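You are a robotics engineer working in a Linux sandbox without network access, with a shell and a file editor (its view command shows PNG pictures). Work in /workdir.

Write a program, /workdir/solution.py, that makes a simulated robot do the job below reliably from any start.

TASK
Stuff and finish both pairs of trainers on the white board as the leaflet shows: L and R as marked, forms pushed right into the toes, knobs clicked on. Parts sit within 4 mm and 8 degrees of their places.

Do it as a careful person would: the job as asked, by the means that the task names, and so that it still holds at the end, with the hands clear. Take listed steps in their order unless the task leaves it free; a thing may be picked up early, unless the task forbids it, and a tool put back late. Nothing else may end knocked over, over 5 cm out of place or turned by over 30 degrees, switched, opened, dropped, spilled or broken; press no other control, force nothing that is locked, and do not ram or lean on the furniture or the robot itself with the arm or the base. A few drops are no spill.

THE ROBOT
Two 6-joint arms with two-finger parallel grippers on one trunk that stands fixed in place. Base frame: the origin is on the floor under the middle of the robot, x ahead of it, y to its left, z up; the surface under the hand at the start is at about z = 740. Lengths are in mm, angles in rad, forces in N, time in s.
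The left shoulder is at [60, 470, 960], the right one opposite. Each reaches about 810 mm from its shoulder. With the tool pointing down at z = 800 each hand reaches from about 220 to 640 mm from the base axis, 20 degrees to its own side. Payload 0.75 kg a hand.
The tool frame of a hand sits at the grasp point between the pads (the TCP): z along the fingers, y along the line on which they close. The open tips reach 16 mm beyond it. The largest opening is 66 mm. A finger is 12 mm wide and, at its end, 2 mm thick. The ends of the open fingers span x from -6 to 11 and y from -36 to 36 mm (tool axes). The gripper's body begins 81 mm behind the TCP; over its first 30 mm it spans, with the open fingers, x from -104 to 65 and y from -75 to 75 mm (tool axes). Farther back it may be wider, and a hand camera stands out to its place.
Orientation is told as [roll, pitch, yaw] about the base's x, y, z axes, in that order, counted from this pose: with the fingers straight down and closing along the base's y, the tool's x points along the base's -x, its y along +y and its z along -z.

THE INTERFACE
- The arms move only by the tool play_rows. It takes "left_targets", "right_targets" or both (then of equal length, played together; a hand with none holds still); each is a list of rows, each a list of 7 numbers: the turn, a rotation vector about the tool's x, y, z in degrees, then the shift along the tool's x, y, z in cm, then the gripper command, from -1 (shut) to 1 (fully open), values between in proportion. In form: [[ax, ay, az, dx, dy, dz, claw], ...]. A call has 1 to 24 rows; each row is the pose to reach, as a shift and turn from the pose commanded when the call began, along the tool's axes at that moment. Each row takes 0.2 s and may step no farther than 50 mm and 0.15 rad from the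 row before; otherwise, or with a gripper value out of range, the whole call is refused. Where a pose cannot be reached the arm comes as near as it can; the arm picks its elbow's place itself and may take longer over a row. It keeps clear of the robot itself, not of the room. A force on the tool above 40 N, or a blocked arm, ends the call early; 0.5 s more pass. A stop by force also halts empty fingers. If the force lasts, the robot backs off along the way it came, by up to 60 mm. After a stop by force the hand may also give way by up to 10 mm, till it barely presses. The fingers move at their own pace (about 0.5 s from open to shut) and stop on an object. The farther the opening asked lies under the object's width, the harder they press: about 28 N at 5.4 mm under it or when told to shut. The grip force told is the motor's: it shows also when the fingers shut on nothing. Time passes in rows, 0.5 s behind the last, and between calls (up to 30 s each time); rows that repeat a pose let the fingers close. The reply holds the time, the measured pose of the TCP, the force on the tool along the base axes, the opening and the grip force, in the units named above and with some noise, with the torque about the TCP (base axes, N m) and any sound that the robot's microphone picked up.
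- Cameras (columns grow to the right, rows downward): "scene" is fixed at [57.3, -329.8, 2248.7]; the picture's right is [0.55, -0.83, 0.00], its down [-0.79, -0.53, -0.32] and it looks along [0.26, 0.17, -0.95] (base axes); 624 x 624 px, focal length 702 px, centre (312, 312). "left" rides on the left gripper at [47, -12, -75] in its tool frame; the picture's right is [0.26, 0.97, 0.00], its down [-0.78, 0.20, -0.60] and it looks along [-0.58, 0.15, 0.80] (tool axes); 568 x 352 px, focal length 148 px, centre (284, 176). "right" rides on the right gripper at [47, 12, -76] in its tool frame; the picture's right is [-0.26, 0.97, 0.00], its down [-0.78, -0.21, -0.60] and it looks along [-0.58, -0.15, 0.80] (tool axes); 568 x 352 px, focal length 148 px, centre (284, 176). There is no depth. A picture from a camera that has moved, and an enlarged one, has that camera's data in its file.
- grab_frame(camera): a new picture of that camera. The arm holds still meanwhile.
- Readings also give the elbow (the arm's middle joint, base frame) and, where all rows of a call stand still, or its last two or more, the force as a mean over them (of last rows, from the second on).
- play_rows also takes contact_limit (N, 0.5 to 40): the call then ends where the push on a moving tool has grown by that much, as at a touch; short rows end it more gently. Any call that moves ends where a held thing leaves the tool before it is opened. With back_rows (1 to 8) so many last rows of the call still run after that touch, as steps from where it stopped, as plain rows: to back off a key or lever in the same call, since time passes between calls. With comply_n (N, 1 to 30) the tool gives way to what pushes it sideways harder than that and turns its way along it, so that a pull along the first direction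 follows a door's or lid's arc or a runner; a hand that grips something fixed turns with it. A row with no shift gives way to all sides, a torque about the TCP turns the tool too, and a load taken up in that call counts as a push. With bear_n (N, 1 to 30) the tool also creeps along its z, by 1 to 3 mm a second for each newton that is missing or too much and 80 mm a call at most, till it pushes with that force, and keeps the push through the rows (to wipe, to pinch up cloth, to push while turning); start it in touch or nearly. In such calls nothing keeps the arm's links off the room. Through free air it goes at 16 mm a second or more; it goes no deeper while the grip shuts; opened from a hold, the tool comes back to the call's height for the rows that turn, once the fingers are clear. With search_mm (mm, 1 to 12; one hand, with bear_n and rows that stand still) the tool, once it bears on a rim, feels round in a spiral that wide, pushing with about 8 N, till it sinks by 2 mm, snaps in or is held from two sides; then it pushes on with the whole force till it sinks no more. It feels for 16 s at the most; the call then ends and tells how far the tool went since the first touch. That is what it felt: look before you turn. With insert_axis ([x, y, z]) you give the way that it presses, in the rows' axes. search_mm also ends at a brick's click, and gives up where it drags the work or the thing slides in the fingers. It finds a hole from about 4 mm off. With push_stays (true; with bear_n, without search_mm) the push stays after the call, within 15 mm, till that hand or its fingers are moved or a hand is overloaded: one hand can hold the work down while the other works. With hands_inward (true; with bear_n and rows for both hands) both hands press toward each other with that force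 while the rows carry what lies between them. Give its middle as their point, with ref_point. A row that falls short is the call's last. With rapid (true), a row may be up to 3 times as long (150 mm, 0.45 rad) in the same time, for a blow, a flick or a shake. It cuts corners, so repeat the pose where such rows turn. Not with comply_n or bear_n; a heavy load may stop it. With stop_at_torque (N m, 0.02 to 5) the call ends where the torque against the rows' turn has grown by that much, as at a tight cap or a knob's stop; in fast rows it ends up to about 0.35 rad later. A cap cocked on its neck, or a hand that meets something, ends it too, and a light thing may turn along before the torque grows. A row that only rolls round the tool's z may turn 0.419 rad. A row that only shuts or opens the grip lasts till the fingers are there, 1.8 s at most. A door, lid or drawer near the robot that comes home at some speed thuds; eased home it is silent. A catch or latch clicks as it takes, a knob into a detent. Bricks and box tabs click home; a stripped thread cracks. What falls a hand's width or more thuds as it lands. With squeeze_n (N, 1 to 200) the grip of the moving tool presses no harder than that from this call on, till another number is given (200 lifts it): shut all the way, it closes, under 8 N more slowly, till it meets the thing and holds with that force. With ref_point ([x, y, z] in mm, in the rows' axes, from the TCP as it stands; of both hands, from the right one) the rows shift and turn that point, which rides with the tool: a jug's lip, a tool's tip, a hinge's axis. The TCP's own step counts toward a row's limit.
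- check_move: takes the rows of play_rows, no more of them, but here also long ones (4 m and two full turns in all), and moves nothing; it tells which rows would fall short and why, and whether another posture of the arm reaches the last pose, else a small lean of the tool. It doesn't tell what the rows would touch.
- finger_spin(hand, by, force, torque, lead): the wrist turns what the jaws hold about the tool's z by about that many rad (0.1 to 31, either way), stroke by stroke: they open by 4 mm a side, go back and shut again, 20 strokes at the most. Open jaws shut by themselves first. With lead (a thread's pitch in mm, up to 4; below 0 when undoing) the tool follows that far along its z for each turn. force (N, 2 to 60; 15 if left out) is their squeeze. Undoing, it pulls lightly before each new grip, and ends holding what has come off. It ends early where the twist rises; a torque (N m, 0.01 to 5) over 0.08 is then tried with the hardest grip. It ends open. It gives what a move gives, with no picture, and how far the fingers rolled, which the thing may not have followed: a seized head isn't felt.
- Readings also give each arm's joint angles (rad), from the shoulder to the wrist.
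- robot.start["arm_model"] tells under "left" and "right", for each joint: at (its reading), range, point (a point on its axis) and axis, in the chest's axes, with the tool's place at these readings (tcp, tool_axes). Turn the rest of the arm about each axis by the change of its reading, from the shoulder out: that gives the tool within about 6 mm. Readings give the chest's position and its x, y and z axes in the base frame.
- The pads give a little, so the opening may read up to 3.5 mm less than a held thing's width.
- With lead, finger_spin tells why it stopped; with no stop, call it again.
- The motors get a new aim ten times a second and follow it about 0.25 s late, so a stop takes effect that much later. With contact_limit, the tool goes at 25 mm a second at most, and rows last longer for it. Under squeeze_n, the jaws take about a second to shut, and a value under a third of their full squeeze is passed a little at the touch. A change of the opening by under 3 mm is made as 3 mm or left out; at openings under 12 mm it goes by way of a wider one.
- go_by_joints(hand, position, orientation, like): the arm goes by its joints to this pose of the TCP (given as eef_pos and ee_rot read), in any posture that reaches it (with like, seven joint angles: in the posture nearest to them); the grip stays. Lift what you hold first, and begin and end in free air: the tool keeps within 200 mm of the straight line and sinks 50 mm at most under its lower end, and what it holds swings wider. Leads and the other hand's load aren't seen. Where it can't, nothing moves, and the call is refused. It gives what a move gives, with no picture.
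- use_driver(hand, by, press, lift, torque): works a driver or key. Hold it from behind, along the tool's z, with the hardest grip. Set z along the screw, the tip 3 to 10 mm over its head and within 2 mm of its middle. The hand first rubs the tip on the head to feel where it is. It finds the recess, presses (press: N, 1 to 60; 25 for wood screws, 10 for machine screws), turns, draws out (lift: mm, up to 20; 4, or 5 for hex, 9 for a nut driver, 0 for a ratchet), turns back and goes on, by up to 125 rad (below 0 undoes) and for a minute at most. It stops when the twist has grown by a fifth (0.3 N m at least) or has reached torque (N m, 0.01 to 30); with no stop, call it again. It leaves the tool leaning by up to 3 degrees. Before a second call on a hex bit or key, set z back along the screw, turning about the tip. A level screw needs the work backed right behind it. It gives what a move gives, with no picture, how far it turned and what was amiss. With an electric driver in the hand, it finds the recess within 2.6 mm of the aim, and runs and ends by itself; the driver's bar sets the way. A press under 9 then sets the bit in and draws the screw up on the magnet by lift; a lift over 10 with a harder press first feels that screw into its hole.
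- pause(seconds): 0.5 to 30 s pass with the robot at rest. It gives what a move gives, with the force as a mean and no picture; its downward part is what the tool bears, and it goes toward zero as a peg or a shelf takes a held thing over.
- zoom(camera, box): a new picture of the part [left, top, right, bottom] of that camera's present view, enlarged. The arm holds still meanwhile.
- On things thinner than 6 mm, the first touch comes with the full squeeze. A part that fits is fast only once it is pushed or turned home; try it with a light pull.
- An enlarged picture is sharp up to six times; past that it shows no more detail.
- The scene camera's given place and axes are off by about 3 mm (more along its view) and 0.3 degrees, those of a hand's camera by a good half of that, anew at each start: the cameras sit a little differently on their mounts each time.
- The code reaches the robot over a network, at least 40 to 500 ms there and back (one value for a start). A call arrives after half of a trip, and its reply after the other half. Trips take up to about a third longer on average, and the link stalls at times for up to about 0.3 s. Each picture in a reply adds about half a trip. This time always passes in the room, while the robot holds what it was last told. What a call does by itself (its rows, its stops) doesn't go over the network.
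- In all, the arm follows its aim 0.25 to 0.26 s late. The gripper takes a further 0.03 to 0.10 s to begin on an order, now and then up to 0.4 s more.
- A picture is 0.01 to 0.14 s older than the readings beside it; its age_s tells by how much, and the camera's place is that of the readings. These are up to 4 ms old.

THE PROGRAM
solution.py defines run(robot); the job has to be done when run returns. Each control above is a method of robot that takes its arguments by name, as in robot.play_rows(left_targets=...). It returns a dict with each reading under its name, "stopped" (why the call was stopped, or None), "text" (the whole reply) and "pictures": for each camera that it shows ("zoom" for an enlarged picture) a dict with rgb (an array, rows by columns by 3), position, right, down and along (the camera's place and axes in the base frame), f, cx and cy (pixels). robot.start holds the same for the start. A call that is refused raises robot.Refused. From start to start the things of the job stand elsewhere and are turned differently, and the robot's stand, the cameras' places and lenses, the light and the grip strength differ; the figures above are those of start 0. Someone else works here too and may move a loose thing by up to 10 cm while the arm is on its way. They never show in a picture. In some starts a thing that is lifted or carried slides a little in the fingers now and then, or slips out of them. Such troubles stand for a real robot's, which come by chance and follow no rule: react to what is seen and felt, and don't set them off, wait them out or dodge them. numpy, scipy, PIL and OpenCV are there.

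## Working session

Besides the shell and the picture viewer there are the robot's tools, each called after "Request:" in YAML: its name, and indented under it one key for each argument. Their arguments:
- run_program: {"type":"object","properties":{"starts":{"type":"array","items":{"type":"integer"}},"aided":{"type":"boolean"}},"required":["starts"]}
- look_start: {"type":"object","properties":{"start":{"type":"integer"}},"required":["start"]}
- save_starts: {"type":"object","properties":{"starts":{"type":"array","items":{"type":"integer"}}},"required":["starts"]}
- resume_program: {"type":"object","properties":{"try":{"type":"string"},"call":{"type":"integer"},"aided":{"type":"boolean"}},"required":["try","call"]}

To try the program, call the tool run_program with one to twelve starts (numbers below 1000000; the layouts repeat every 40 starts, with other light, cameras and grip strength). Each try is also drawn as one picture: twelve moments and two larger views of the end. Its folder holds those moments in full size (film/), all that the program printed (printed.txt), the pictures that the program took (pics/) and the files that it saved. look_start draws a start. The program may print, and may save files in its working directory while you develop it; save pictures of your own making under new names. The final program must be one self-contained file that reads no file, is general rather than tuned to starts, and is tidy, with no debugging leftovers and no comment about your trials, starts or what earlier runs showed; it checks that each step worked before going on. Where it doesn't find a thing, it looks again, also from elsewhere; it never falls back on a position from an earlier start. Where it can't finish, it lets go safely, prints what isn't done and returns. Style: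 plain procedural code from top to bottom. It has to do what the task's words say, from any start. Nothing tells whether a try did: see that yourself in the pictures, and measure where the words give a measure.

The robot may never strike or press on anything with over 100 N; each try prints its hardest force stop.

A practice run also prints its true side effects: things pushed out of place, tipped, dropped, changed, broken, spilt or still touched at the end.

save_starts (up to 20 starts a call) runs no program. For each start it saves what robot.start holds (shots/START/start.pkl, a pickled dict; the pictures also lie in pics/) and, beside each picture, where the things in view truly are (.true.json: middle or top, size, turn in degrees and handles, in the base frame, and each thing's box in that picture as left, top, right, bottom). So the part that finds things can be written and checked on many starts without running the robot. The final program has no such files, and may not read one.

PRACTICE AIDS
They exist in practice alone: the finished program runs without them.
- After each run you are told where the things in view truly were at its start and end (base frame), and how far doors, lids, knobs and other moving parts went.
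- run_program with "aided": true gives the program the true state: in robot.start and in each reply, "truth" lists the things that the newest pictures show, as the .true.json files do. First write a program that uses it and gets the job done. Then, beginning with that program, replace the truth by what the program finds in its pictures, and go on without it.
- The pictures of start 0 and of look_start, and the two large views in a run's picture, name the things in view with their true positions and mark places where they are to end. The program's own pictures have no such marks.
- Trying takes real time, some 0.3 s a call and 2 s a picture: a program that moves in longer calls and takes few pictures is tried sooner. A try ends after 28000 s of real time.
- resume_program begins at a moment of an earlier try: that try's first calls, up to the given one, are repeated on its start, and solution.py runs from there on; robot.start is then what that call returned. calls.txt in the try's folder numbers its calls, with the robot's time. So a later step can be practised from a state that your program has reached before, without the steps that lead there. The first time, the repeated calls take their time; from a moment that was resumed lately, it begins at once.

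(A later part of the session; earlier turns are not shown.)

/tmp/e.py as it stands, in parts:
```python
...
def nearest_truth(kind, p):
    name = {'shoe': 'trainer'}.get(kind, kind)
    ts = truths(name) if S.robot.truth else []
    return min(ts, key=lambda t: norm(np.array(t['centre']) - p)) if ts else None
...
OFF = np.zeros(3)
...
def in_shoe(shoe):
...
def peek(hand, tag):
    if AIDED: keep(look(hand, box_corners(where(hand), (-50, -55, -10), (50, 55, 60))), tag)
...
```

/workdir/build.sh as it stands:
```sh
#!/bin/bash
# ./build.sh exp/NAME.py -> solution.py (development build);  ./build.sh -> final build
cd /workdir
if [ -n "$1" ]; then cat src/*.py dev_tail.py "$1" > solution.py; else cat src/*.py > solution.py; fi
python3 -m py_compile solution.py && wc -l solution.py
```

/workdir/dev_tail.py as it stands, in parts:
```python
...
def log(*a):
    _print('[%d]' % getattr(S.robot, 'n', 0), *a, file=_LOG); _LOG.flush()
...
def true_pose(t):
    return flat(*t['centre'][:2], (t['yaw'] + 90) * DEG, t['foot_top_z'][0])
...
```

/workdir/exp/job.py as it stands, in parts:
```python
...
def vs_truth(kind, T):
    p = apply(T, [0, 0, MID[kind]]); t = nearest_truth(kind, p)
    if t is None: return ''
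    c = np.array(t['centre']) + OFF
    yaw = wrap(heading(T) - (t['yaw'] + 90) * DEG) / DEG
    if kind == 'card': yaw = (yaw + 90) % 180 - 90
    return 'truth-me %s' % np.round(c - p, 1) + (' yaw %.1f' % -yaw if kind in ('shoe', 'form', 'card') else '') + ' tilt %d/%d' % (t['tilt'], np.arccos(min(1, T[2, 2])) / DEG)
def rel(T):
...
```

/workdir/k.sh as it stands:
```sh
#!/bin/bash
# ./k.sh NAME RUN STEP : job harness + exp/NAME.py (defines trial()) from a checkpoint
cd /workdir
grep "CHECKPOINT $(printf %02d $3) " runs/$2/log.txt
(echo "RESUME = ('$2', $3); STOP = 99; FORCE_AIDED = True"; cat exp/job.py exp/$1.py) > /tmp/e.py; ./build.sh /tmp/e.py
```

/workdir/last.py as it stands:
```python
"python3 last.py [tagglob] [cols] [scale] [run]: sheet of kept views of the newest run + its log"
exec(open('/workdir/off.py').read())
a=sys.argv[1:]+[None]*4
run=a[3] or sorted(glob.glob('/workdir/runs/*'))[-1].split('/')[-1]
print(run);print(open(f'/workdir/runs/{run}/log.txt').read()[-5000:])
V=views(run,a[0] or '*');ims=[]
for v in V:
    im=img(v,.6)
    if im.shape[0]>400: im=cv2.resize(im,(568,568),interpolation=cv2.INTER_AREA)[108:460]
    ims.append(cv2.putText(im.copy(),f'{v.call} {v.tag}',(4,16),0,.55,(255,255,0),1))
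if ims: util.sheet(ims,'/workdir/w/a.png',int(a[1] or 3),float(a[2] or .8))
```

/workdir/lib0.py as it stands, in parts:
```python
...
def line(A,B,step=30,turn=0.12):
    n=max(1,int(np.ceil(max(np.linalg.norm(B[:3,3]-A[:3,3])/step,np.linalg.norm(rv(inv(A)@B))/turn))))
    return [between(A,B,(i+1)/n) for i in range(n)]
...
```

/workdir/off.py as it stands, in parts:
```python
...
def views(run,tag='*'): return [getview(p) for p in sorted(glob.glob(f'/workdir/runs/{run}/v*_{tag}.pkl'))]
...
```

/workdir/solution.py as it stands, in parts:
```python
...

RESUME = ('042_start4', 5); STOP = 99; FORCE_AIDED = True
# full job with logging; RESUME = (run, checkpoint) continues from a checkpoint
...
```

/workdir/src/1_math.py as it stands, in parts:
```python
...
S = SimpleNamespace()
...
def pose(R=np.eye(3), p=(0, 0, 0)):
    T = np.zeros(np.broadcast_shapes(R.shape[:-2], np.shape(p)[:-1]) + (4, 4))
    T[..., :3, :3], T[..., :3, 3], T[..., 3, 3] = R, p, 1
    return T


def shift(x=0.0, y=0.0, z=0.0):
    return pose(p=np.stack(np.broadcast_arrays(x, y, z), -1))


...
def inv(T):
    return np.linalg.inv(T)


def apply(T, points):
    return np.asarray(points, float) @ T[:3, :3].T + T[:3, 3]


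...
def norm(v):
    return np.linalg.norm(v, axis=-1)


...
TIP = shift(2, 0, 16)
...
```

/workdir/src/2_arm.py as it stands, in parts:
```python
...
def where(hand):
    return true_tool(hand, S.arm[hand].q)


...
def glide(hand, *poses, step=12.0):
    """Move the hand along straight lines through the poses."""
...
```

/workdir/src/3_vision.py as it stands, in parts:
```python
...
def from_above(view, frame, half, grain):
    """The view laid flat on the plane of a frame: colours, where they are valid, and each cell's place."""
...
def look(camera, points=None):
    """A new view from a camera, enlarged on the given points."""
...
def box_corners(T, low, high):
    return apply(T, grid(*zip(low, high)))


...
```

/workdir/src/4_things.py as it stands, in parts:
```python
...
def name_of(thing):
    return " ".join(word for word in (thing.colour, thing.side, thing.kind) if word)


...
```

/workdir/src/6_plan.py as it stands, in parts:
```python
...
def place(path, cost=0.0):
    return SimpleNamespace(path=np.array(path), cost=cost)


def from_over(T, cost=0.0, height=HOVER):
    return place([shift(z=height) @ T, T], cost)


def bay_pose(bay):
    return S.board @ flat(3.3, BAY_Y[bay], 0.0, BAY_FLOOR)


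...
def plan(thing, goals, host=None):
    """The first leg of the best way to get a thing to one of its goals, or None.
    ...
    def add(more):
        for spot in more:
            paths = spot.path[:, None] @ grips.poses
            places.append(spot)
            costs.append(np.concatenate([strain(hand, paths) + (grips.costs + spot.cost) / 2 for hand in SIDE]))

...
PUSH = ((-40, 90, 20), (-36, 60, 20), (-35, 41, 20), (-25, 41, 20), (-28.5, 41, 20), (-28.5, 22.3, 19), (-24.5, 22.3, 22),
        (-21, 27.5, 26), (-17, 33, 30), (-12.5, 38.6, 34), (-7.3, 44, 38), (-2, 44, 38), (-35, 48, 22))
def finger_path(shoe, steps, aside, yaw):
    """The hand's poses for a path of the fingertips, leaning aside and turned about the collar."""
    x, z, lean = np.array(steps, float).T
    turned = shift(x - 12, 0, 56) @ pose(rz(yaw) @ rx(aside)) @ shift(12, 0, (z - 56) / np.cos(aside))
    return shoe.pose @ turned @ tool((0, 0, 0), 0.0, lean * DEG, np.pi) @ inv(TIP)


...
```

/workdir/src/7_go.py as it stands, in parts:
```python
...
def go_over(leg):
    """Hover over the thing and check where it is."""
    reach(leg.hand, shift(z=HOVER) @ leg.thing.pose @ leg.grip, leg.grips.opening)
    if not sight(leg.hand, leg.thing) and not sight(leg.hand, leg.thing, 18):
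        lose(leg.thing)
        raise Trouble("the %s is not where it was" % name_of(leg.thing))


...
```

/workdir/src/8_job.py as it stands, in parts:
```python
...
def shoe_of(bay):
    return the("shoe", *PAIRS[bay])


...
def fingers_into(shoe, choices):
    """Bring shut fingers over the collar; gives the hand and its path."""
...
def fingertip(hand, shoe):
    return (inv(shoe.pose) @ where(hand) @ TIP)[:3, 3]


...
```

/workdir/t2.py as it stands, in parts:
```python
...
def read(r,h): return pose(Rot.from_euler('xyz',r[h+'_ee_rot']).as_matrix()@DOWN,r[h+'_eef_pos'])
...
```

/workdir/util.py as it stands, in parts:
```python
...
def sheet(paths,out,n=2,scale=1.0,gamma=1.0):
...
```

```bash
cd /workdir && cut -c1-170 runs/044_start4/log.txt | grep -v "CHECKPOINT" | sed 's/truth-me/t-m/' | awk '/STEP 22/,/XXX/' | grep -v " leg .*shoe" | head -48; ls runs/044_start4/film
```

```text
[823] STEP 22 click_knob (0,) cpu 26
[823]  leg knob cost 3.0 [('l', 33, '(44.8 149.9 76.0 @-0.2)')]
[827]   sight knob True 45/48 (-174.8 179.5 -0.0 @-0.1) moved [0.6 1.2] t-m [ 0.1 -0.8  0.3] tilt 0/0
[835]   held width 25.8 q [ 0.63  0.83  0.94 -0.17  1.36  1.53] t-m [ 0.2 -0.6 -0.7] tilt 0/0
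[836]   sight black L shoe True 29/38 (3.8 150.2 8.0 @-0.4) moved [0.4 0.3] t-m [ 0.4 -0.8  0. ] yaw 0.3 tilt 0/0
[841]   seek aside [0. 0.] lag -0.4
[842]   in width 25.8 q [ 0.63  0.86  0.98 -0.18  1.28  1.54] t-m [-0.1 -0.8  0.6] tilt 0/0
[844]   let go dp [ 1.8 -0.2 -0.6] dr [ 0.1 -0.3 -0.6] 26.0
[847]   AFTER shoe (4.3 148.4 8.0 @-0.1) tilt 0 form [47. -2. 35.] yaw 1 tilt 0
[847] STEP 23 seat_shoe (0,) cpu 28
[849]   sight black L shoe True 50/82 (3.5 149.1 8.0 @0.4) moved [-0.3 -1.1] t-m [ 0.8 -0.7  0. ] yaw -0.5 tilt 0/0
[849] STEP 24 click_knob (1,) cpu 28
[849]  leg knob cost 3.4 [('l', 4, '(46.1 49.4 76.0 @-1.1)')]
[851]   sight knob True 42/48 (-147.2 107.3 -0.0 @-0.1) moved [1. 1.] t-m [-0.6 -0.6  0.3] tilt 0/0
[858]   held width 26.0 q [ 0.78  0.87  0.91 -0.29  1.1   0.96] t-m [ 0.  -0.3 -0.7] tilt 1/0
[859]   sight black R shoe True 26/38 (5.2 50.0 8.0 @-1.2) moved [ 0.6 -0.2] t-m [-0.1  0.4  0. ] yaw 0.1 tilt 0/0
[864]   seek aside [0. 0.] lag 0.0
[865]   in width 26.0 q [ 0.78  0.91  0.92 -0.31  1.03  0.97] t-m [-0.4 -0.5  0.2] tilt 0/0
[867]   let go dp [-0.4 -0.2  0.8] dr [-0.3  0.1  0.9] 26.0
[870]   AFTER shoe (-1.9 49.4 8.0 @-1.1) tilt 0 form [46.  1. 35.] yaw 1 tilt 0
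[870] STEP 25 seat_shoe (1,) cpu 29
[872]   sight black R shoe True 39/62 (-1.2 51.5 8.0 @-2.3) moved [-6.4  1.4] t-m [-0.7 -2.   0. ] yaw 1.2 tilt 0/0
[888]   let go dp [ 1.2  0.  -0.8] dr [ 0.3  0.2 -0.2] 26.0
[892]   sight black R shoe True 41/70 (3.5 49.0 8.0 @1.5) moved [ 0.2 -1. ] t-m [0.6 0.4 0. ] yaw -0.6 tilt 0/0
[892] STEP 26 click_knob (2,) cpu 29
[892]  leg knob cost 3.1 [('r', 4, '(43.1 -49.6 76.0 @15.2)')]
[897]   sight knob True 41/48 (-150.9 45.3 0.0 @-0.1) moved [0.8 1.4] t-m [-1.  -0.6  0.2] tilt 0/0
[906]   held width 26.0 q [ 0.83  0.86  0.93 -0.26  0.96  0.63] t-m [-1.2 -1.5 -1.5] tilt 1/0
[907]   sight orange L shoe True 25/33 (2.7 -49.6 8.0 @0.7) moved [1.  0.2] t-m [-0.8 -2.   0. ] yaw 0.2 tilt 0/0
[911]   seek aside [0. 0.] lag 0.2
[912]   in width 26.0 q [ 0.82  0.9   0.94 -0.27  0.9   0.63] t-m [-1.3 -1.   0.1] tilt 0/0
[914]   let go dp [-1.  -1.4 -0.3] dr [ 0.3  0.5 -0.8] 25.8
[917]   AFTER shoe (-2.1 -52.6 5.0 @-0.1) tilt 2 form [46.  3. 37.] yaw -5 tilt 2
[917] STEP 27 seat_shoe (2,) cpu 30
[919]   sight orange L shoe False 29/60 (2.7 -49.6 8.0 @0.7) moved [0. 0.] t-m [-4.8 -3.   2. ] yaw -0.8 tilt 2/0
[920]   sight orange L shoe False 26/60 (2.7 -49.6 8.0 @0.7) moved [0. 0.] t-m [-4.8 -3.   2. ] yaw -0.8 tilt 2/0
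[920] Trouble: the orange L shoe is not where it was
[920] RECOVER
[930] survey True (-483.6 -12.3 -740.0 @-0.1)  off [-3.35 -2.42  0.  ]
[933]   sight orange L shoe True 34/60 (-3.0 -47.7 8.0 @-2.1) moved [-5.8  1.9] t-m [ 1.  -4.9  2. ] yaw 2.0 tilt 2/0
[944]   let go dp [0.2 0.6 0.4] dr [ 0.  -0.   0.7] 25.8
[948]   sight orange L shoe True 37/64 (6.1 -51.1 8.0 @2.5) moved [ 2.8 -1.1] t-m [-1.2 -1.4  0. ] yaw 0.4 tilt 0/0
[962]   let go dp [-0.1  0.5 -0.7] dr [ 0.1 -0.   0.3] 25.8
[966]   sight orange L shoe True 37/59 (2.4 -44.5 8.0 @-3.5) moved [-0.9  5.5] t-m [-0.4 -5.   0. ] yaw 2.4 tilt 0/0
[978]   let go dp [-0.1  0.6 -0.2] dr [-0.1 -0.   0.9] 25.8
[982]   sight orange L shoe True 37/57 (3.3 -46.2 8.0 @-1.3) moved [-0.   3.8] t-m [-1.3 -5.4  0. ] yaw 3.3 tilt 0/0
[993]   let go dp [ 0.7 -0.5  0.1] dr [-0.1 -0.2  0.6] 25.8
[997]   sight orange L shoe False 22/63 (3.3 -50.0 8.0 @-0.0) moved [0. 0.] t-m [-1.4 -6.6  3. ] yaw 2.9 tilt 4/0
00_322s.png
01_402s.png
02_501s.png
03_696s.png
04_864s.png
05_1067s.png
06_1322s.png
07_1601s.png
08_1699s.png
09_1993s.png
10_2115s.png
11_2151s.png
```

View /workdir/runs/044_start4/film.png

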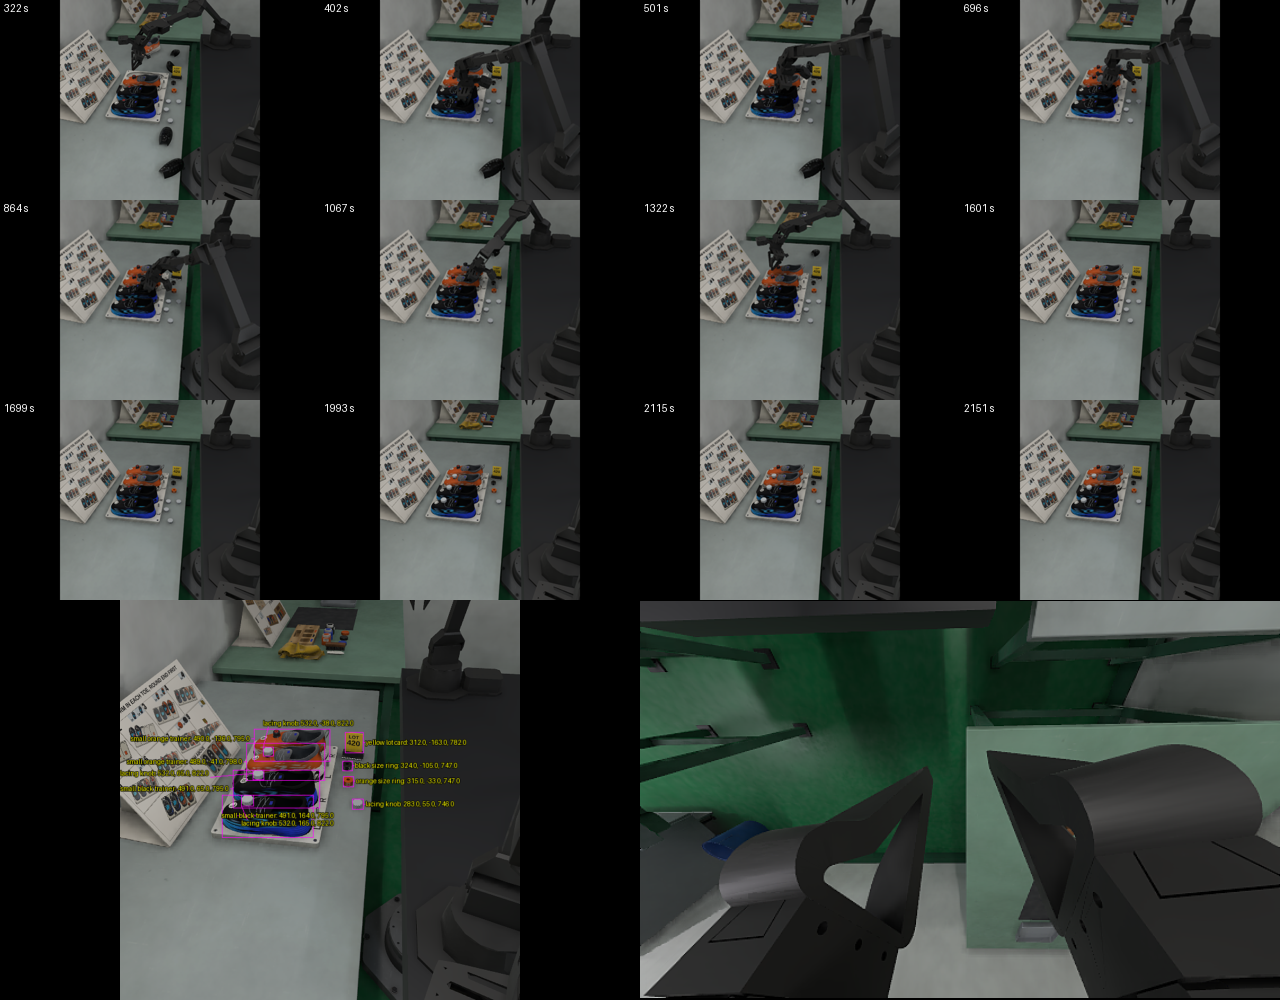

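```bash
cd /workdir && tail -2 runs/044_start4/calls.txt; tail -1 runs/044_start4/log.txt | cut -c1-100; cat > exp/f2.py <<'E'

def trial():
    shoe = shoe_of(0)
    go_over(plan(shoe, [from_over(bay_pose(0))]))
    hand, path = fingers_into(shoe, [PUSH])
    def note(tag):
        look('scene', box_corners(bay_pose(0), (-120, -60, 0), (120, 60, 90))); t1 = S.robot.truth
        peek(hand, 'tip'); S.robot.truth = S.robot.truth + t1
        s = shift(*OFF) @ true_pose(nearest_truth('shoe', shoe.pose[:3, 3] + [0, 0, 47]))
        tg = [t for t in S.robot.truth if 'tongue' in t['name']]
        log(tag, 'tip', np.round(fingertip(hand, shoe), 1), 'true', np.round((inv(s) @ where(hand) @ TIP)[:3, 3], 1), in_shoe(shoe))
    glide(hand, *path[1:3], step=9)
    glide(hand, *path[3:-1], step=3)
    note('std')
    for x, z, lean in ((4, 44, 38), (10, 44, 38), (16, 44, 38), (22, 44, 38), (-12, 44, 36), (-12, 40, 36), (2, 40, 38), (10, 40, 38), (18, 40, 38), (-10, 44, 38), (-10, 47, 42), (6, 47, 42), (16, 47, 42)):
        glide(hand, finger_path(shoe, [(x, z, lean)], 0., 0.)[0], step=3)
        note((x, z, lean))
    glide(hand, path[-1], path[0], step=7)
    note('out')
E
./k.sh f2 044_start4 8
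```

```text
1042 2150.6 s play_rows
1043 2150.8 s zoom
[1043] END lacing knob (-203.9 39.8 0.0 @-77.1) 0
[236] CHECKPOINT 08 call 236 clock 467.9
1835 solution.py
```

Request:
resume_program:
  try: "044_start4"
  call: 236
  aided: true

```text
start 4: the program ran to its end; ended at 501 s after 15 calls; force stops 1, the hardest at 40 N; side effects: kids black left is still touched; kids black left tongue is still touched; picture: runs/045_start4/film.png
truly, at the start (base frame, mm): small black trainer middle [555.0, -238.0, 787.0], turned -92.0 degrees; small shoe form middle [279.0, 430.0, 756.0], turned 134.0 degrees; small black trainer middle [517.0, 418.0, 787.0], turned -78.0 degrees; small shoe form middle [322.0, 282.0, 756.0], turned 176.0 degrees; small orange trainer middle [518.0, 279.0, 787.0], turned -86.0 degrees; small shoe form middle [348.0, -262.0, 756.0], turned 30.0 degrees; small orange trainer middle [535.0, -459.0, 787.0], turned -37.0 degrees; small shoe form middle [346.0, -470.0, 756.0], turned 162.0 degrees; black size ring middle [324.0, -105.0, 747.0], turned 1.0 degrees; orange size ring middle [315.0, -33.0, 747.0], turned 50.0 degrees; yellow lot card middle [312.0, -163.0, 782.0], turned -5.0 degrees; lacing knob middle [339.0, 122.0, 746.0], turned -93.0 degrees; lacing knob middle [312.0, 194.0, 746.0], turned 67.0 degrees; lacing knob middle [335.0, 60.0, 746.0], turned 130.0 degrees; lacing knob middle [283.0, 55.0, 746.0], turned -167.0 degrees; card stand middle [312.0, -163.0, 749.0], turned -5.0 degrees
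truly, at the end (base frame, mm): small black trainer middle [499.0, 163.0, 796.0], turned -88.0 degrees; small shoe form middle [279.0, 430.0, 756.0], turned 134.0 degrees; small black trainer middle [490.0, 65.0, 795.0], turned -91.0 degrees; small orange trainer middle [490.0, -34.0, 795.0], turned -90.0 degrees; small shoe form middle [348.0, -262.0, 756.0], turned 30.0 degrees; small orange trainer middle [489.0, -136.0, 795.0], turned -89.0 degrees; small shoe form middle [346.0, -470.0, 756.0], turned 162.0 degrees; black size ring middle [324.0, -105.0, 747.0], turned 1.0 degrees; orange size ring middle [315.0, -33.0, 747.0], turned 50.0 degrees; lacing knob middle [339.0, 122.0, 746.0], turned -93.0 degrees; lacing knob middle [312.0, 194.0, 746.0], turned 67.0 degrees; lacing knob middle [283.0, 55.0, 746.0], turned -167.0 degrees; small black left trainer tongue middle [501.0, 164.0, 816.0], turned to 7.1 degrees (shut -40.0, open 75.0); small black right trainer tongue middle [492.0, 65.0, 813.0], turned to 0.6 degrees (shut -40.0, open 75.0); small orange left trainer tongue middle [492.0, -34.0, 813.0], turned to 0.2 degrees (shut -40.0, open 75.0); small orange right trainer tongue middle [491.0, -137.0, 813.0], turned to 0.2 degrees (shut -40.0, open 75.0)
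truly, parts that move: small orange left trainer tongue turns from -40 (shut) to 75 (open) degrees: 0.2 at the start, 0.2 to 0.2 on the way, 0.2 at the end; small orange right trainer tongue turns from -40 (shut) to 75 (open) degrees: 0 at the start, 0 to 0.3 on the way, 0.2 at the end; small black left trainer tongue turns from -40 (shut) to 75 (open) degrees: 0.7 at the start, -2.1 to 52.2 on the way, 7.1 at the end; small black right trainer tongue turns from -40 (shut) to 75 (open) degrees: 0.6 at the start, 0.6 to 0.6 on the way, 0.6 at the end

    raise Trouble("the %s arm was stopped: %s" % (hand, reply["stopped"] or "out of reach"))
<run_path>.Trouble: the left arm was stopped: stopped in row 7 (left hand): the force on the tool passed its limit at 40 N (the readings are from after the stop); the commanded pose is now the measured one
```

```bash
cd /workdir && cut -c1-170 runs/045_start4/log.txt | head -12; python3 last.py tip 3 .8 045_start4 > /dev/null; tail -3 runs/045_start4/calls.txt
```

```text
[236]  leg black L shoe cost 3.0 [('l', 3, '(3.3 150.0 8.0 @-0.0)')]
[239]   sight black L shoe True 62/80 (6.8 146.7 8.0 @-0.5) moved [ 4.8 -4.7] truth-me [ 0.4 -1.3  0. ] yaw 0.4 tilt 0/0
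[239]   fingers 0.0 left [0. 0. 0.]
[250]   tip [-11.8  -8.6  47.8] shoe (13.3 145.4 7.0 @0.9) tilt 4 form [38. -4. 37.] yaw 0 tilt 4
[250] std tip [-11.8  -8.6  47.8] true [-17.5  -6.9  48.8] shoe (13.3 145.4 7.0 @0.9) tilt 4 form [38. -4. 37.] yaw 0 tilt 4
Traceback (most recent call last):
  File "solution.py", line 1717, in run
    experiment(robot)
    ~~~~~~~~~~^^^^^^^
  File "solution.py", line 1801, in experiment
    if 'trial' in globals(): return trial()
                                    ~~~~~^^
249 498.8 s zoom
250 499.1 s zoom
251 501.3 s play_rows
```

View /workdir/runs/045_start4/film.png

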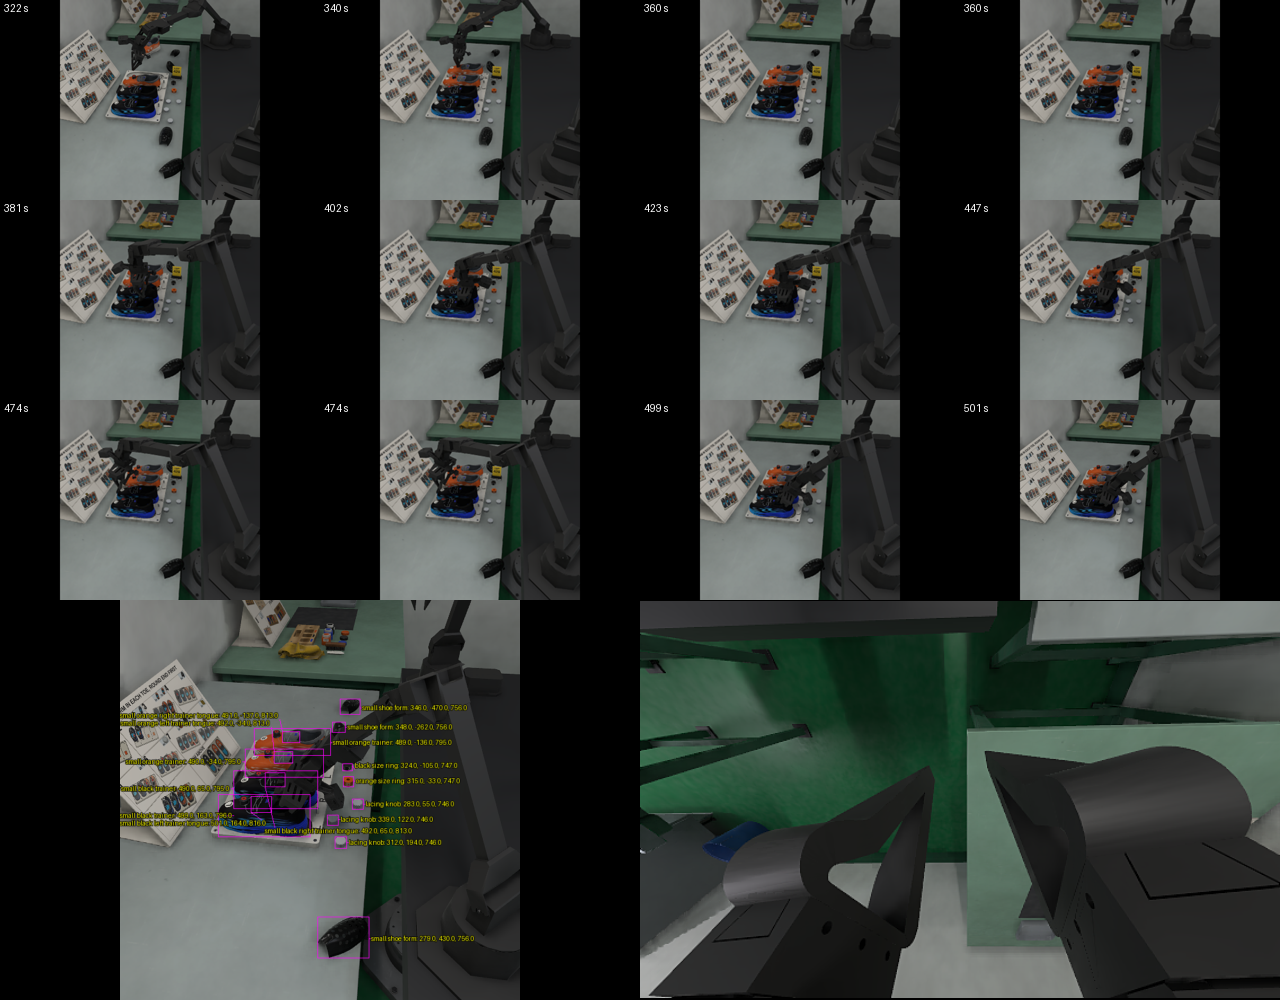

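```bash
cd /workdir && python3 - <<'E'
exec(open('off.py').read())
v=views('045_start4','tip')[0]
print([t for t in v.truth if 'tongue' in t['name']][:1])
E
cat >> exp/job.py <<'E'

def state(hand, shoe):
    peek(hand, 'tip'); t1 = S.robot.truth
    s = shift(*OFF) @ true_pose(nearest_truth('shoe', shoe.pose[:3, 3] + [0, 0, 47]))
    tg = [t for t in t1 if 'tongue' in t['name'] and norm(np.array(t['centre']) - apply(s, [2, 0, 65])) < 40]
    return 'tip %s true %s tongue %s %s' % (np.round(fingertip(hand, shoe), 1), np.round((inv(s) @ where(hand) @ TIP)[:3, 3], 1), [x for k, x in tg[0].items() if k in TONGUE_KEYS] if tg else '?', in_shoe(shoe))
TONGUE_KEYS = ('at', 'angle', 'turned_to', 'value')
E
```

```text
[{'name': 'small black left trainer tongue', 'centre': [502.0, 161.0, 814.0], 'moves': 'turns', 'axis': [-0.01, 1.0, 0.06], 'pivot': [522.0, 161.0, 814.0], 'now': -1.9, 'shut_open': [-40.0, 75.0]}]
```

```bash
cd /workdir && sed -i "s/^TONGUE_KEYS = .*/TONGUE_KEYS = ('now',)/" exp/job.py && cat > exp/f2.py <<'E'

def trial():
    shoe = shoe_of(0)
    for d in (4, 6, 2):
        go_over(plan(shoe, [from_over(bay_pose(0))]))
        P = np.array(PUSH, float); P[6:-2, 0] += d
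        hand, path = fingers_into(shoe, [P])
        glide(hand, *path[1:3], step=9)
        glide(hand, *path[3:6], step=3); log(d, P[5], state(hand, shoe))
        for i in range(6, 12):
            glide(hand, path[i], step=3); log(d, P[i], state(hand, shoe))
        if fingertip(hand, shoe)[0] > -8:
            for x in (2, 6, 10):
                glide(hand, finger_path(shoe, [(x, 44, 38)], 0., 0.)[0], step=3); log(d, x, state(hand, shoe))
        glide(hand, path[-1], path[0], step=7)
        log('out', state(hand, shoe))
E
./k.sh f2 044_start4 8
```

```text
[236] CHECKPOINT 08 call 236 clock 467.9
1839 solution.py
```

Request:
resume_program:
  try: "044_start4"
  call: 236
  aided: true

```text
start 4: the program ran to its end; ended at 493 s after 10 calls; force stops 1, the hardest at 40 N; side effects: kids form1 is still touched; picture: runs/046_start4/film.png
truly, at the start (base frame, mm): small black trainer middle [555.0, -238.0, 787.0], turned -92.0 degrees; small shoe form middle [279.0, 430.0, 756.0], turned 134.0 degrees; small black trainer middle [517.0, 418.0, 787.0], turned -78.0 degrees; small shoe form middle [322.0, 282.0, 756.0], turned 176.0 degrees; small orange trainer middle [518.0, 279.0, 787.0], turned -86.0 degrees; small shoe form middle [348.0, -262.0, 756.0], turned 30.0 degrees; small orange trainer middle [535.0, -459.0, 787.0], turned -37.0 degrees; small shoe form middle [346.0, -470.0, 756.0], turned 162.0 degrees; black size ring middle [324.0, -105.0, 747.0], turned 1.0 degrees; orange size ring middle [315.0, -33.0, 747.0], turned 50.0 degrees; yellow lot card middle [312.0, -163.0, 782.0], turned -5.0 degrees; lacing knob middle [339.0, 122.0, 746.0], turned -93.0 degrees; lacing knob middle [312.0, 194.0, 746.0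], turned 67.0 degrees; lacing knob middle [335.0, 60.0, 746.0], turned 130.0 degrees; lacing knob middle [283.0, 55.0, 746.0], turned -167.0 degrees; card stand middle [312.0, -163.0, 749.0], turned -5.0 degrees
truly, at the end (base frame, mm): small black trainer middle [496.0, 163.0, 795.0], turned -91.0 degrees; small shoe form middle [279.0, 430.0, 756.0], turned 134.0 degrees; small black trainer middle [490.0, 65.0, 795.0], turned -91.0 degrees; small shoe form middle [526.0, 158.0, 783.0], turned -89.0 degrees; small orange trainer middle [490.0, -34.0, 795.0], turned -90.0 degrees; small shoe form middle [348.0, -262.0, 756.0], turned 30.0 degrees; small orange trainer middle [489.0, -136.0, 795.0], turned -89.0 degrees; small shoe form middle [346.0, -470.0, 756.0], turned 162.0 degrees; black size ring middle [324.0, -105.0, 747.0], turned 1.0 degrees; orange size ring middle [315.0, -33.0, 747.0], turned 50.0 degrees; yellow lot card middle [312.0, -163.0, 782.0], turned -5.0 degrees; lacing knob middle [339.0, 122.0, 746.0], turned -93.0 degrees; lacing knob middle [312.0, 194.0, 746.0], turned 67.0 degrees; lacing knob middle [335.0, 60.0, 746.0], turned 130.0 degrees; lacing knob middle [283.0, 55.0, 746.0], turned -167.0 degrees; small black left trainer tongue middle [498.0, 164.0, 813.0], turned to 0.6 degrees (shut -40.0, open 75.0)
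truly, parts that move: small black left trainer tongue turns from -40 (shut) to 75 (open) degrees: 0.9 at the start, 0.6 to 0.9 on the way, 0.6 at the end
    raise Trouble("the %s arm was stopped: %s" % (hand, reply["stopped"] or "out of reach"))
<run_path>.Trouble: the left arm was stopped: stopped in row 15 (left hand): the force on the tool passed its limit at 40 N (the readings are from after the stop); the commanded pose is now the measured one
```

```bash
cd /workdir && cat > lg.sh <<'E'
#!/bin/bash
# ./lg.sh [START] : log of the newest run
r=$(ls -d /workdir/runs/*_start${1:-*} | tail -1); grep -v CHECKPOINT $r/log.txt | sed 's/truth-me/t-m/; s/  */ /g; s/\. /./g' | cut -c1-${W:-190}
E
chmod +x lg.sh; ./lg.sh | grep -v "leg\|fingers"
```

```text
[239] sight black L shoe True 69/81 (7.0 146.8 8.0 @-0.5) moved [ 5.-4.7] t-m [ 0.3 -1.4 0.] yaw 0.4 tilt 0/0
Traceback (most recent call last):
 File "solution.py", line 1717, in run
 experiment(robot)
 ~~~~~~~~~~^^^^^^^
 File "solution.py", line 1801, in experiment
 if 'trial' in globals(): return trial()
 ~~~~~^^
 File "solution.py", line 1832, in trial
 glide(hand, *path[3:6], step=3); log(d, P[5], state(hand, shoe))
 ~~~~~^^^^^^^^^^^^^^^^^^^^^^^^^^
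 File "solution.py", line 279, in glide
 follow(hand, path[1:])
 ~~~~~~^^^^^^^^^^^^^^^^
 File "solution.py", line 266, in follow
 play(hand, commands + commands[-1:], **options)
 ~~~~^^^^^^^^^^^^^^^^^^^^^^^^^^^^^^^^^^^^^^^^^^^
 File "solution.py", line 252, in play
 raise Trouble("the %s arm was stopped: %s" % (hand, reply["stopped"] or "out of reach"))
<run_path>.Trouble: the left arm was stopped: stopped in row 15 (left hand): the force on the tool passed its limit at 40 N (the readings are from after the stop); the commanded pose is now 
```

```bash
cd /workdir && python3 - <<'E'
s=open('exp/job.py').read()
s=s.replace("""def state(hand, shoe):
    peek(hand, 'tip');""","""def state(hand, shoe):
    F = np.round(S.robot.last.get(hand + '_ft_force', 0))
    peek(hand, 'tip');""").replace("return 'tip %s true %s tongue %s %s' % (","return 'F %s tip %s true %s tongue %s %s' % (F, ")
open('exp/job.py','w').write(s)
E
cat > exp/f2.py <<'E'

def trial():
    shoe = shoe_of(0)
    go_over(plan(shoe, [from_over(bay_pose(0))]))
    P = np.array(PUSH, float)
    hand, path = fingers_into(shoe, [P])
    glide(hand, *path[1:3], step=9); log('q', S.arm[hand].q, state(hand, shoe))
    for p in [(-30, 41, 20), (-25, 41, 20), (-28.5, 41, 20), (-28.5, 36, 20), (-28.5, 31, 20), (-28.5, 27, 19), (-28.5, 24, 19), (-28.5, 22.3, 19)]:
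        try: glide(hand, finger_path(shoe, [p], 0., 0.)[0], step=3)
        except Trouble as e: log(S.robot.last['text']); break
        log(p, state(hand, shoe))
E
./k.sh f2 044_start4 8
```

```text
[236] CHECKPOINT 08 call 236 clock 467.9
1835 solution.py
```

Request:
resume_program:
  try: "044_start4"
  call: 236
  aided: true

```text
start 4: the program ran to its end; ended at 514 s after 35 calls; force stops 0; side effects: kids form1 is still touched; kids black left tongue is still touched; picture: runs/047_start4/film.png
truly, at the start (base frame, mm): small black trainer middle [555.0, -238.0, 787.0], turned -92.0 degrees; small shoe form middle [279.0, 430.0, 756.0], turned 134.0 degrees; small black trainer middle [517.0, 418.0, 787.0], turned -78.0 degrees; small shoe form middle [322.0, 282.0, 756.0], turned 176.0 degrees; small orange trainer middle [518.0, 279.0, 787.0], turned -86.0 degrees; small shoe form middle [348.0, -262.0, 756.0], turned 30.0 degrees; small orange trainer middle [535.0, -459.0, 787.0], turned -37.0 degrees; small shoe form middle [346.0, -470.0, 756.0], turned 162.0 degrees; black size ring middle [324.0, -105.0, 747.0], turned 1.0 degrees; orange size ring middle [315.0, -33.0, 747.0], turned 50.0 degrees; yellow lot card middle [312.0, -163.0, 782.0], turned -5.0 degrees; lacing knob middle [339.0, 122.0, 746.0], turned -93.0 degrees; lacing knob middle [312.0, 194.0, 746.0], turned 67.0 degrees; lacing knob middle [335.0, 60.0, 746.0], turned 130.0 degrees; lacing knob middle [283.0, 55.0, 746.0], turned -167.0 degrees; card stand middle [312.0, -163.0, 749.0], turned -5.0 degrees
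truly, at the end (base frame, mm): small black trainer middle [496.0, 160.0, 795.0], turned -89.0 degrees; small shoe form middle [279.0, 430.0, 756.0], turned 134.0 degrees; small black trainer middle [490.0, 65.0, 795.0], turned -91.0 degrees; small shoe form middle [527.0, 156.0, 783.0], turned -89.0 degrees; small orange trainer middle [490.0, -34.0, 795.0], turned -90.0 degrees; small shoe form middle [348.0, -262.0, 756.0], turned 30.0 degrees; small orange trainer middle [489.0, -136.0, 795.0], turned -89.0 degrees; small shoe form middle [346.0, -470.0, 756.0], turned 162.0 degrees; black size ring middle [324.0, -105.0, 747.0], turned 1.0 degrees; orange size ring middle [315.0, -33.0, 747.0], turned 50.0 degrees; yellow lot card middle [312.0, -163.0, 782.0], turned -5.0 degrees; lacing knob middle [339.0, 122.0, 746.0], turned -93.0 degrees; lacing knob middle [312.0, 194.0, 746.0], turned 67.0 degrees; lacing knob middle [335.0, 60.0, 746.0], turned 130.0 degrees; lacing knob middle [283.0, 55.0, 746.0], turned -167.0 degrees; small black left trainer tongue middle [499.0, 161.0, 813.0], turned to 0.6 degrees (shut -40.0, open 75.0)
truly, parts that move: small black left trainer tongue turns from -40 (shut) to 75 (open) degrees: 0.9 at the start, 0.5 to 0.9 on the way, 0.6 at the end
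```

```bash
cd /workdir && ./lg.sh | grep -v "leg\|fingers" | grep -v "^.....  *tip"
```

```text
[239] sight black L shoe True 69/81 (7.0 146.8 8.0 @-0.5) moved [ 5.-4.7] t-m [ 0.3 -1.4 0.] yaw 0.4 tilt 0/0
[247] q [ 0.74 0.56 1.68 -0.35 0.68 -2.06] F [-2.-1.15.] tip [-34.6 -0.8 48.2] true [-34.9 0.9 48.2] tongue [0.9] shoe (7.3 145.4 8.0 @-0.1) tilt 0 form [22.-1.34.] yaw 0 tilt 0
[250] (-30, 41, 20) F [-17.12.12.] tip [-29.3 -4.48.3] true [-29.6 -2.4 48.3] tongue [0.9] shoe (7.3 145.4 8.0 @-0.1) tilt 0 form [27.-3.34.] yaw 1 tilt 0
[253] (-25, 41, 20) F [-14.9.10.] tip [-26.2 -4.8 48.5] true [-26.5 -3.2 48.5] tongue [0.8] shoe (7.3 145.4 8.0 @-0.1) tilt 0 form [30.-4.34.] yaw 0 tilt 0
[256] (-28.5, 41, 20) F [ 4.-8.14.] tip [-25.4 -4.7 48.4] true [-26.7 -3.1 48.4] tongue [0.8] shoe (8.3 145.4 8.0 @-0.1) tilt 0 form [29.-4.34.] yaw 0 tilt 0
[259] (-28.5, 36, 20) F [ 1.-5.19.] tip [-24.6 -4.7 48.2] true [-25.8 -3.1 48.2] tongue [0.7] shoe (8.3 145.4 8.0 @-0.1) tilt 0 form [30.-4.35.] yaw 0 tilt 0
[262] (-28.5, 31, 20) F [-7.2.20.] tip [-24.-5.48.2] true [-25.2 -3.4 48.2] tongue [0.7] shoe (8.3 145.4 8.0 @-0.1) tilt 0 form [31.-4.35.] yaw 1 tilt 0
[265] (-28.5, 27, 19) F [-18.11.24.] tip [-23.9 -5.7 48.1] true [-26.2 -4.2 48.1] tongue [0.6] shoe (9.3 145.4 8.0 @0.9) tilt 0 form [30.-5.35.] yaw 0 tilt 1
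[268] (-28.5, 24, 19) F [-14.7.30.] tip [-23.2 -6.1 47.9] true [-25.6 -4.1 47.9] tongue [0.5] shoe (9.3 145.4 8.0 @0.9) tilt 0 form [30.-6.35.] yaw 0 tilt 1
[271] (-28.5, 22.3, 19) F [-17.12.28.] tip [-22.8 -6.5 48.] true [-25.2 -4.6 48.] tongue [0.6] shoe (9.3 144.4 8.0 @0.9) tilt 0 form [31.-5.35.] yaw 0 tilt 0
```

```bash
cd /workdir && ls exp; cat exp/e13.py | head -40; grep -h "stroke\|drag" runs/02[0-3]_start*/log.txt | head -20 | cut -c1-200; python3 last.py tip 3 .8 047_start4 > /dev/null
```

```text
common.py
e1.py
e10.py
e11.py
e12.py
e13.py
e14.py
e15.py
e16.py
e17.py
e18.py
e19.py
e2.py
e20.py
e21.py
e22.py
e23.py
e24.py
e25.py
e26.py
e3.py
e4.py
e5.py
e6.py
e7.py
e8.py
e9.py
f1.py
f2.py
job.py
def experiment(robot):
    restore(robot, '/workdir/runs/016_start0/ck_out.pkl')
    h = 'left'; arm = S.arm[h]
    B = S.board @ flat(4, 149, 0, 8); O = np.array([491, 113, 748.])
    def at(x, z, L=0, y=0, roll=0): return B @ tip([x, y, z], 0, L * DEG, roll * DEG)
    def tp(): return apply(inv(B), apply(where(h), [4, 0, 16]))
    set_claw(h, 18)
    glide(h, at(-62, 90))
    for s in ((-62, 56), (-62, 41), (-52, 41), (-42, 41), (-42, 60)):
        st = glide(h, at(*s), step=3)
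        near(h); log(s, st, tp(), arm.width, state(O))
        if st: break
    set_claw(h, 0)
    checkpoint('drag')
    glide(h, at(-50, 110))
    for x, y in ((-91, 0), (-96, 0), (-88, 22), (-75, 32), (-60, 33), (-45, 33), (-30, 33), (-10, 33), (10, 30), (24, 0)):
        glide(h, at(x, 100, 0, y)); glide(h, at(x, 66 - 8 * (x > -50) - 6 * (x > 0), 0, y), step=3)
        near(h); log('rim', x, y, tp(), state(O)[-45:]); glide(h, at(x, 100, 0, y))
    glide(h, at(-60, 100)); glide(h, at(-60, 62))
    for x in (-72, -76, -80, -84, -88):
        glide(h, at(x, 62), step=3); near(h); log('heel', x, tp(), state(O)[-45:])
[102] CHECKPOINT drag call 102 clock 157.4
[95]   drag [-40.74  -3.39  50.29] form c [-23.   0.  34.] yaw 0 tilt 0  origin (-23,18) z [19. 50.] | shoe [0. 0. 0.] yaw 1 tilt 0 | tongue -0
[100]   drag [-39.63  -2.47  50.37] form c [-15.  -2.  34.] yaw 0 tilt 0  origin (-15,18) z [19. 50.] | shoe [2. 0. 0.] yaw 1 tilt 0 | tongue 0
[105]   drag [-40.58  -3.55  50.1 ] form c [-8. -3. 34.] yaw 1 tilt 0  origin (-8,18) z [19. 50.] | shoe [ 6. -2.  0.] yaw 2 tilt 0 | tongue 0
```

View /workdir/w/a.png

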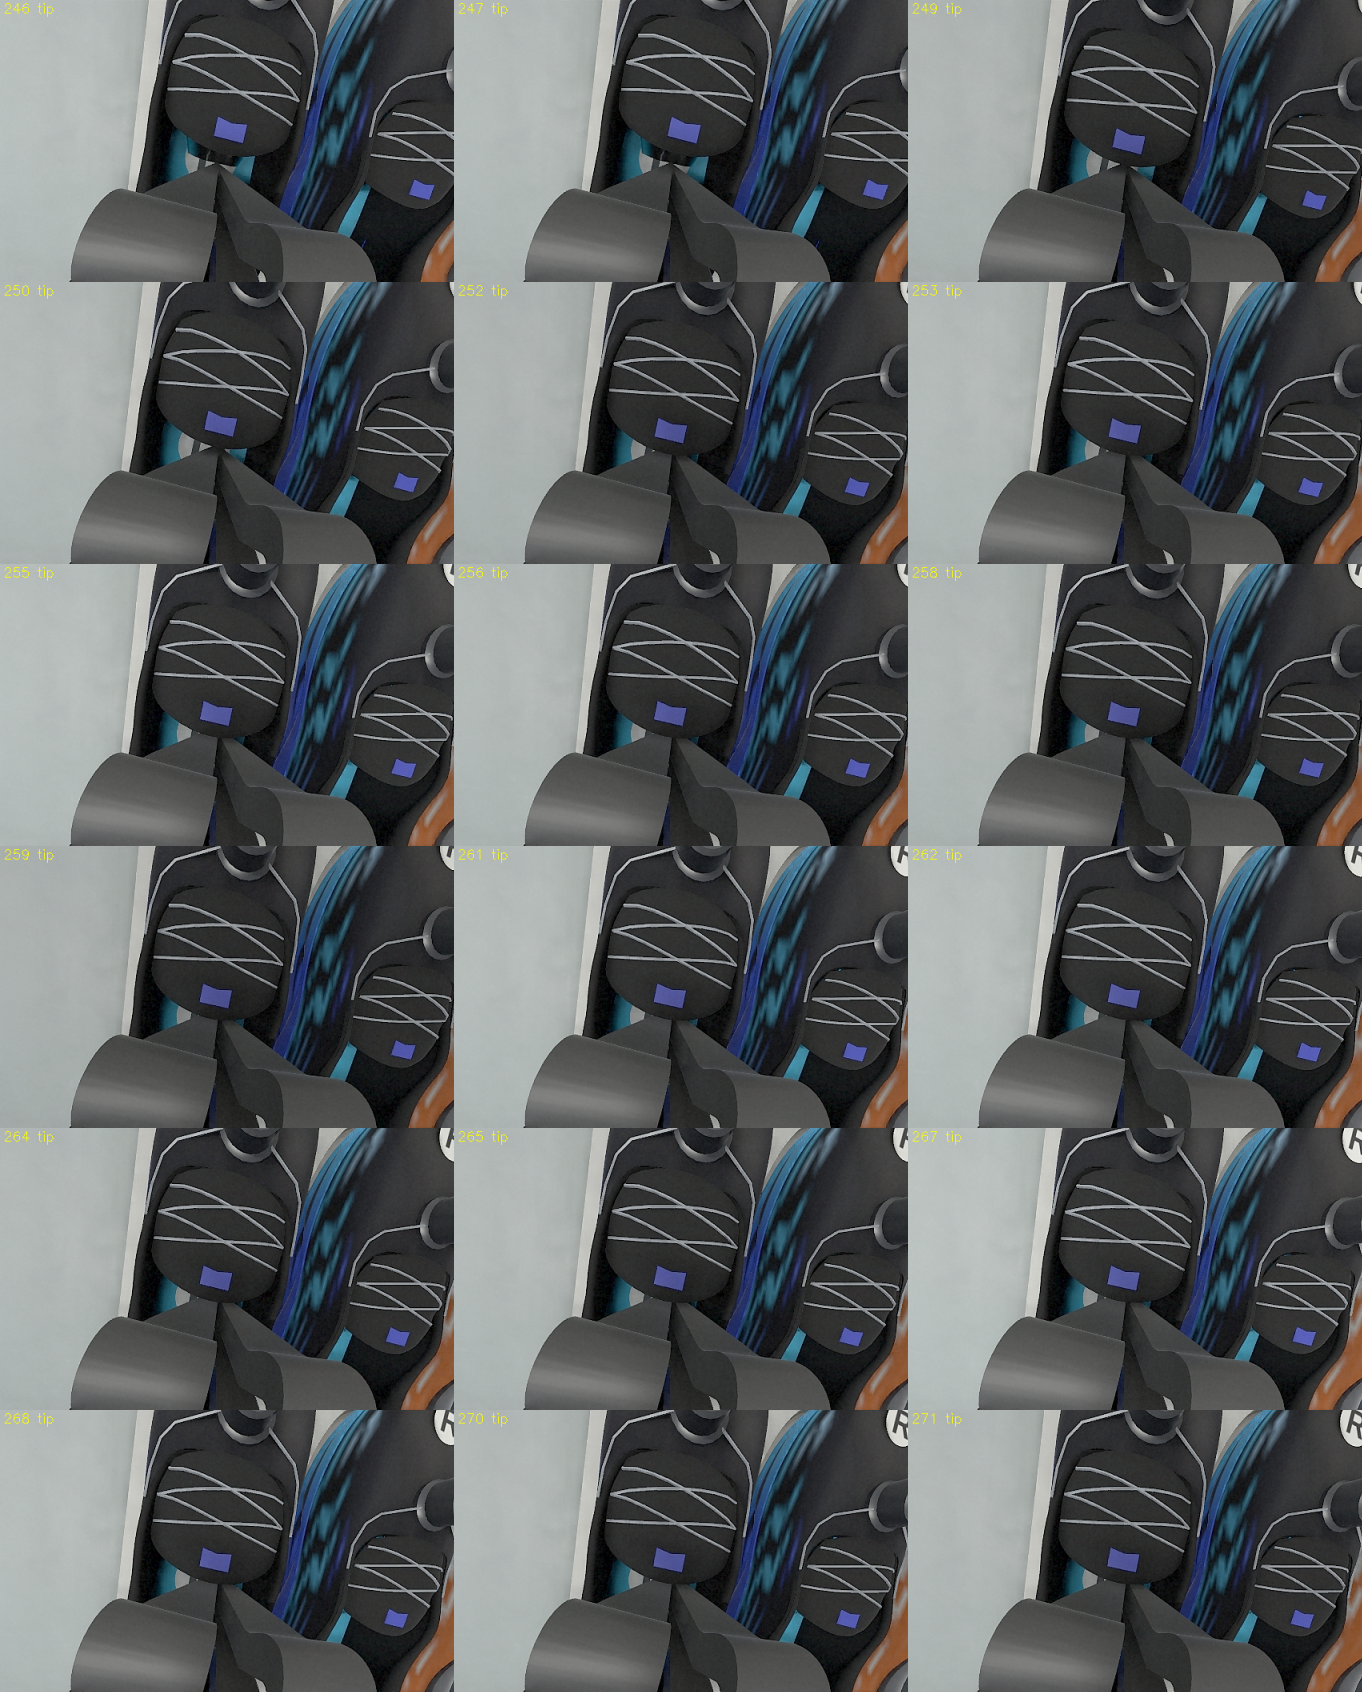

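```bash
cd /workdir
cat > t30.py <<'E'
exec(open('off.py').read())
V=[v for r in ('042_start0','042_start4','044_start4') for v in views(r,'sight_shoe')]
seen=set();ims=[]
for v in V:
    t=v.thing
    if t.knob or np.allclose(t.pose,v.before): continue
    eye=apply(inv(t.pose),v.place[:3,3]); key=(t.colour,t.side,int(eye[0]//45),int(eye[1]//45))
    if key in seen: continue
    seen.add(key); print(len(seen)-1,v.call,name_of(t),np.round(eye))
    rgb,valid,_=from_above(v,t.pose@shift(20,0,66),(50,40),.25)
    im=(255*(rgb/255)**.6).astype(np.uint8)
    for x in range(-30,71,10): cv2.line(im,(0,int((70-x)*4)),(8,int((70-x)*4)),(255,255,0))
    for y in range(-40,41,10): cv2.line(im,(int((40-y)*4),0),(int((40-y)*4),8),(255,255,0))
    ims.append(cv2.putText(im,str(len(seen)-1),(10,30),0,.7,(0,255,0),2))
util.sheet(ims[:8],'w/a.png',4,1)
E
python3 t30.py
```

```text
0 47 black L shoe [-19.  13. 201.]
1 66 black L shoe [ 50.  78. 178.]
2 85 black L shoe [-16. -15. 203.]
3 100 black R shoe [-17.  42. 188.]
4 149 black R shoe [-18.  47. 187.]
5 166 orange L shoe [-13.  73. 157.]
6 184 orange L shoe [-15. -33. 203.]
7 224 orange R shoe [-18.  10. 200.]
8 79 black L shoe [  9.  50. 201.]
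9 132 black R shoe [-36. -15. 185.]
10 380 black R shoe [ 11.  71. 186.]
11 836 black L shoe [  4. -54. 177.]
```

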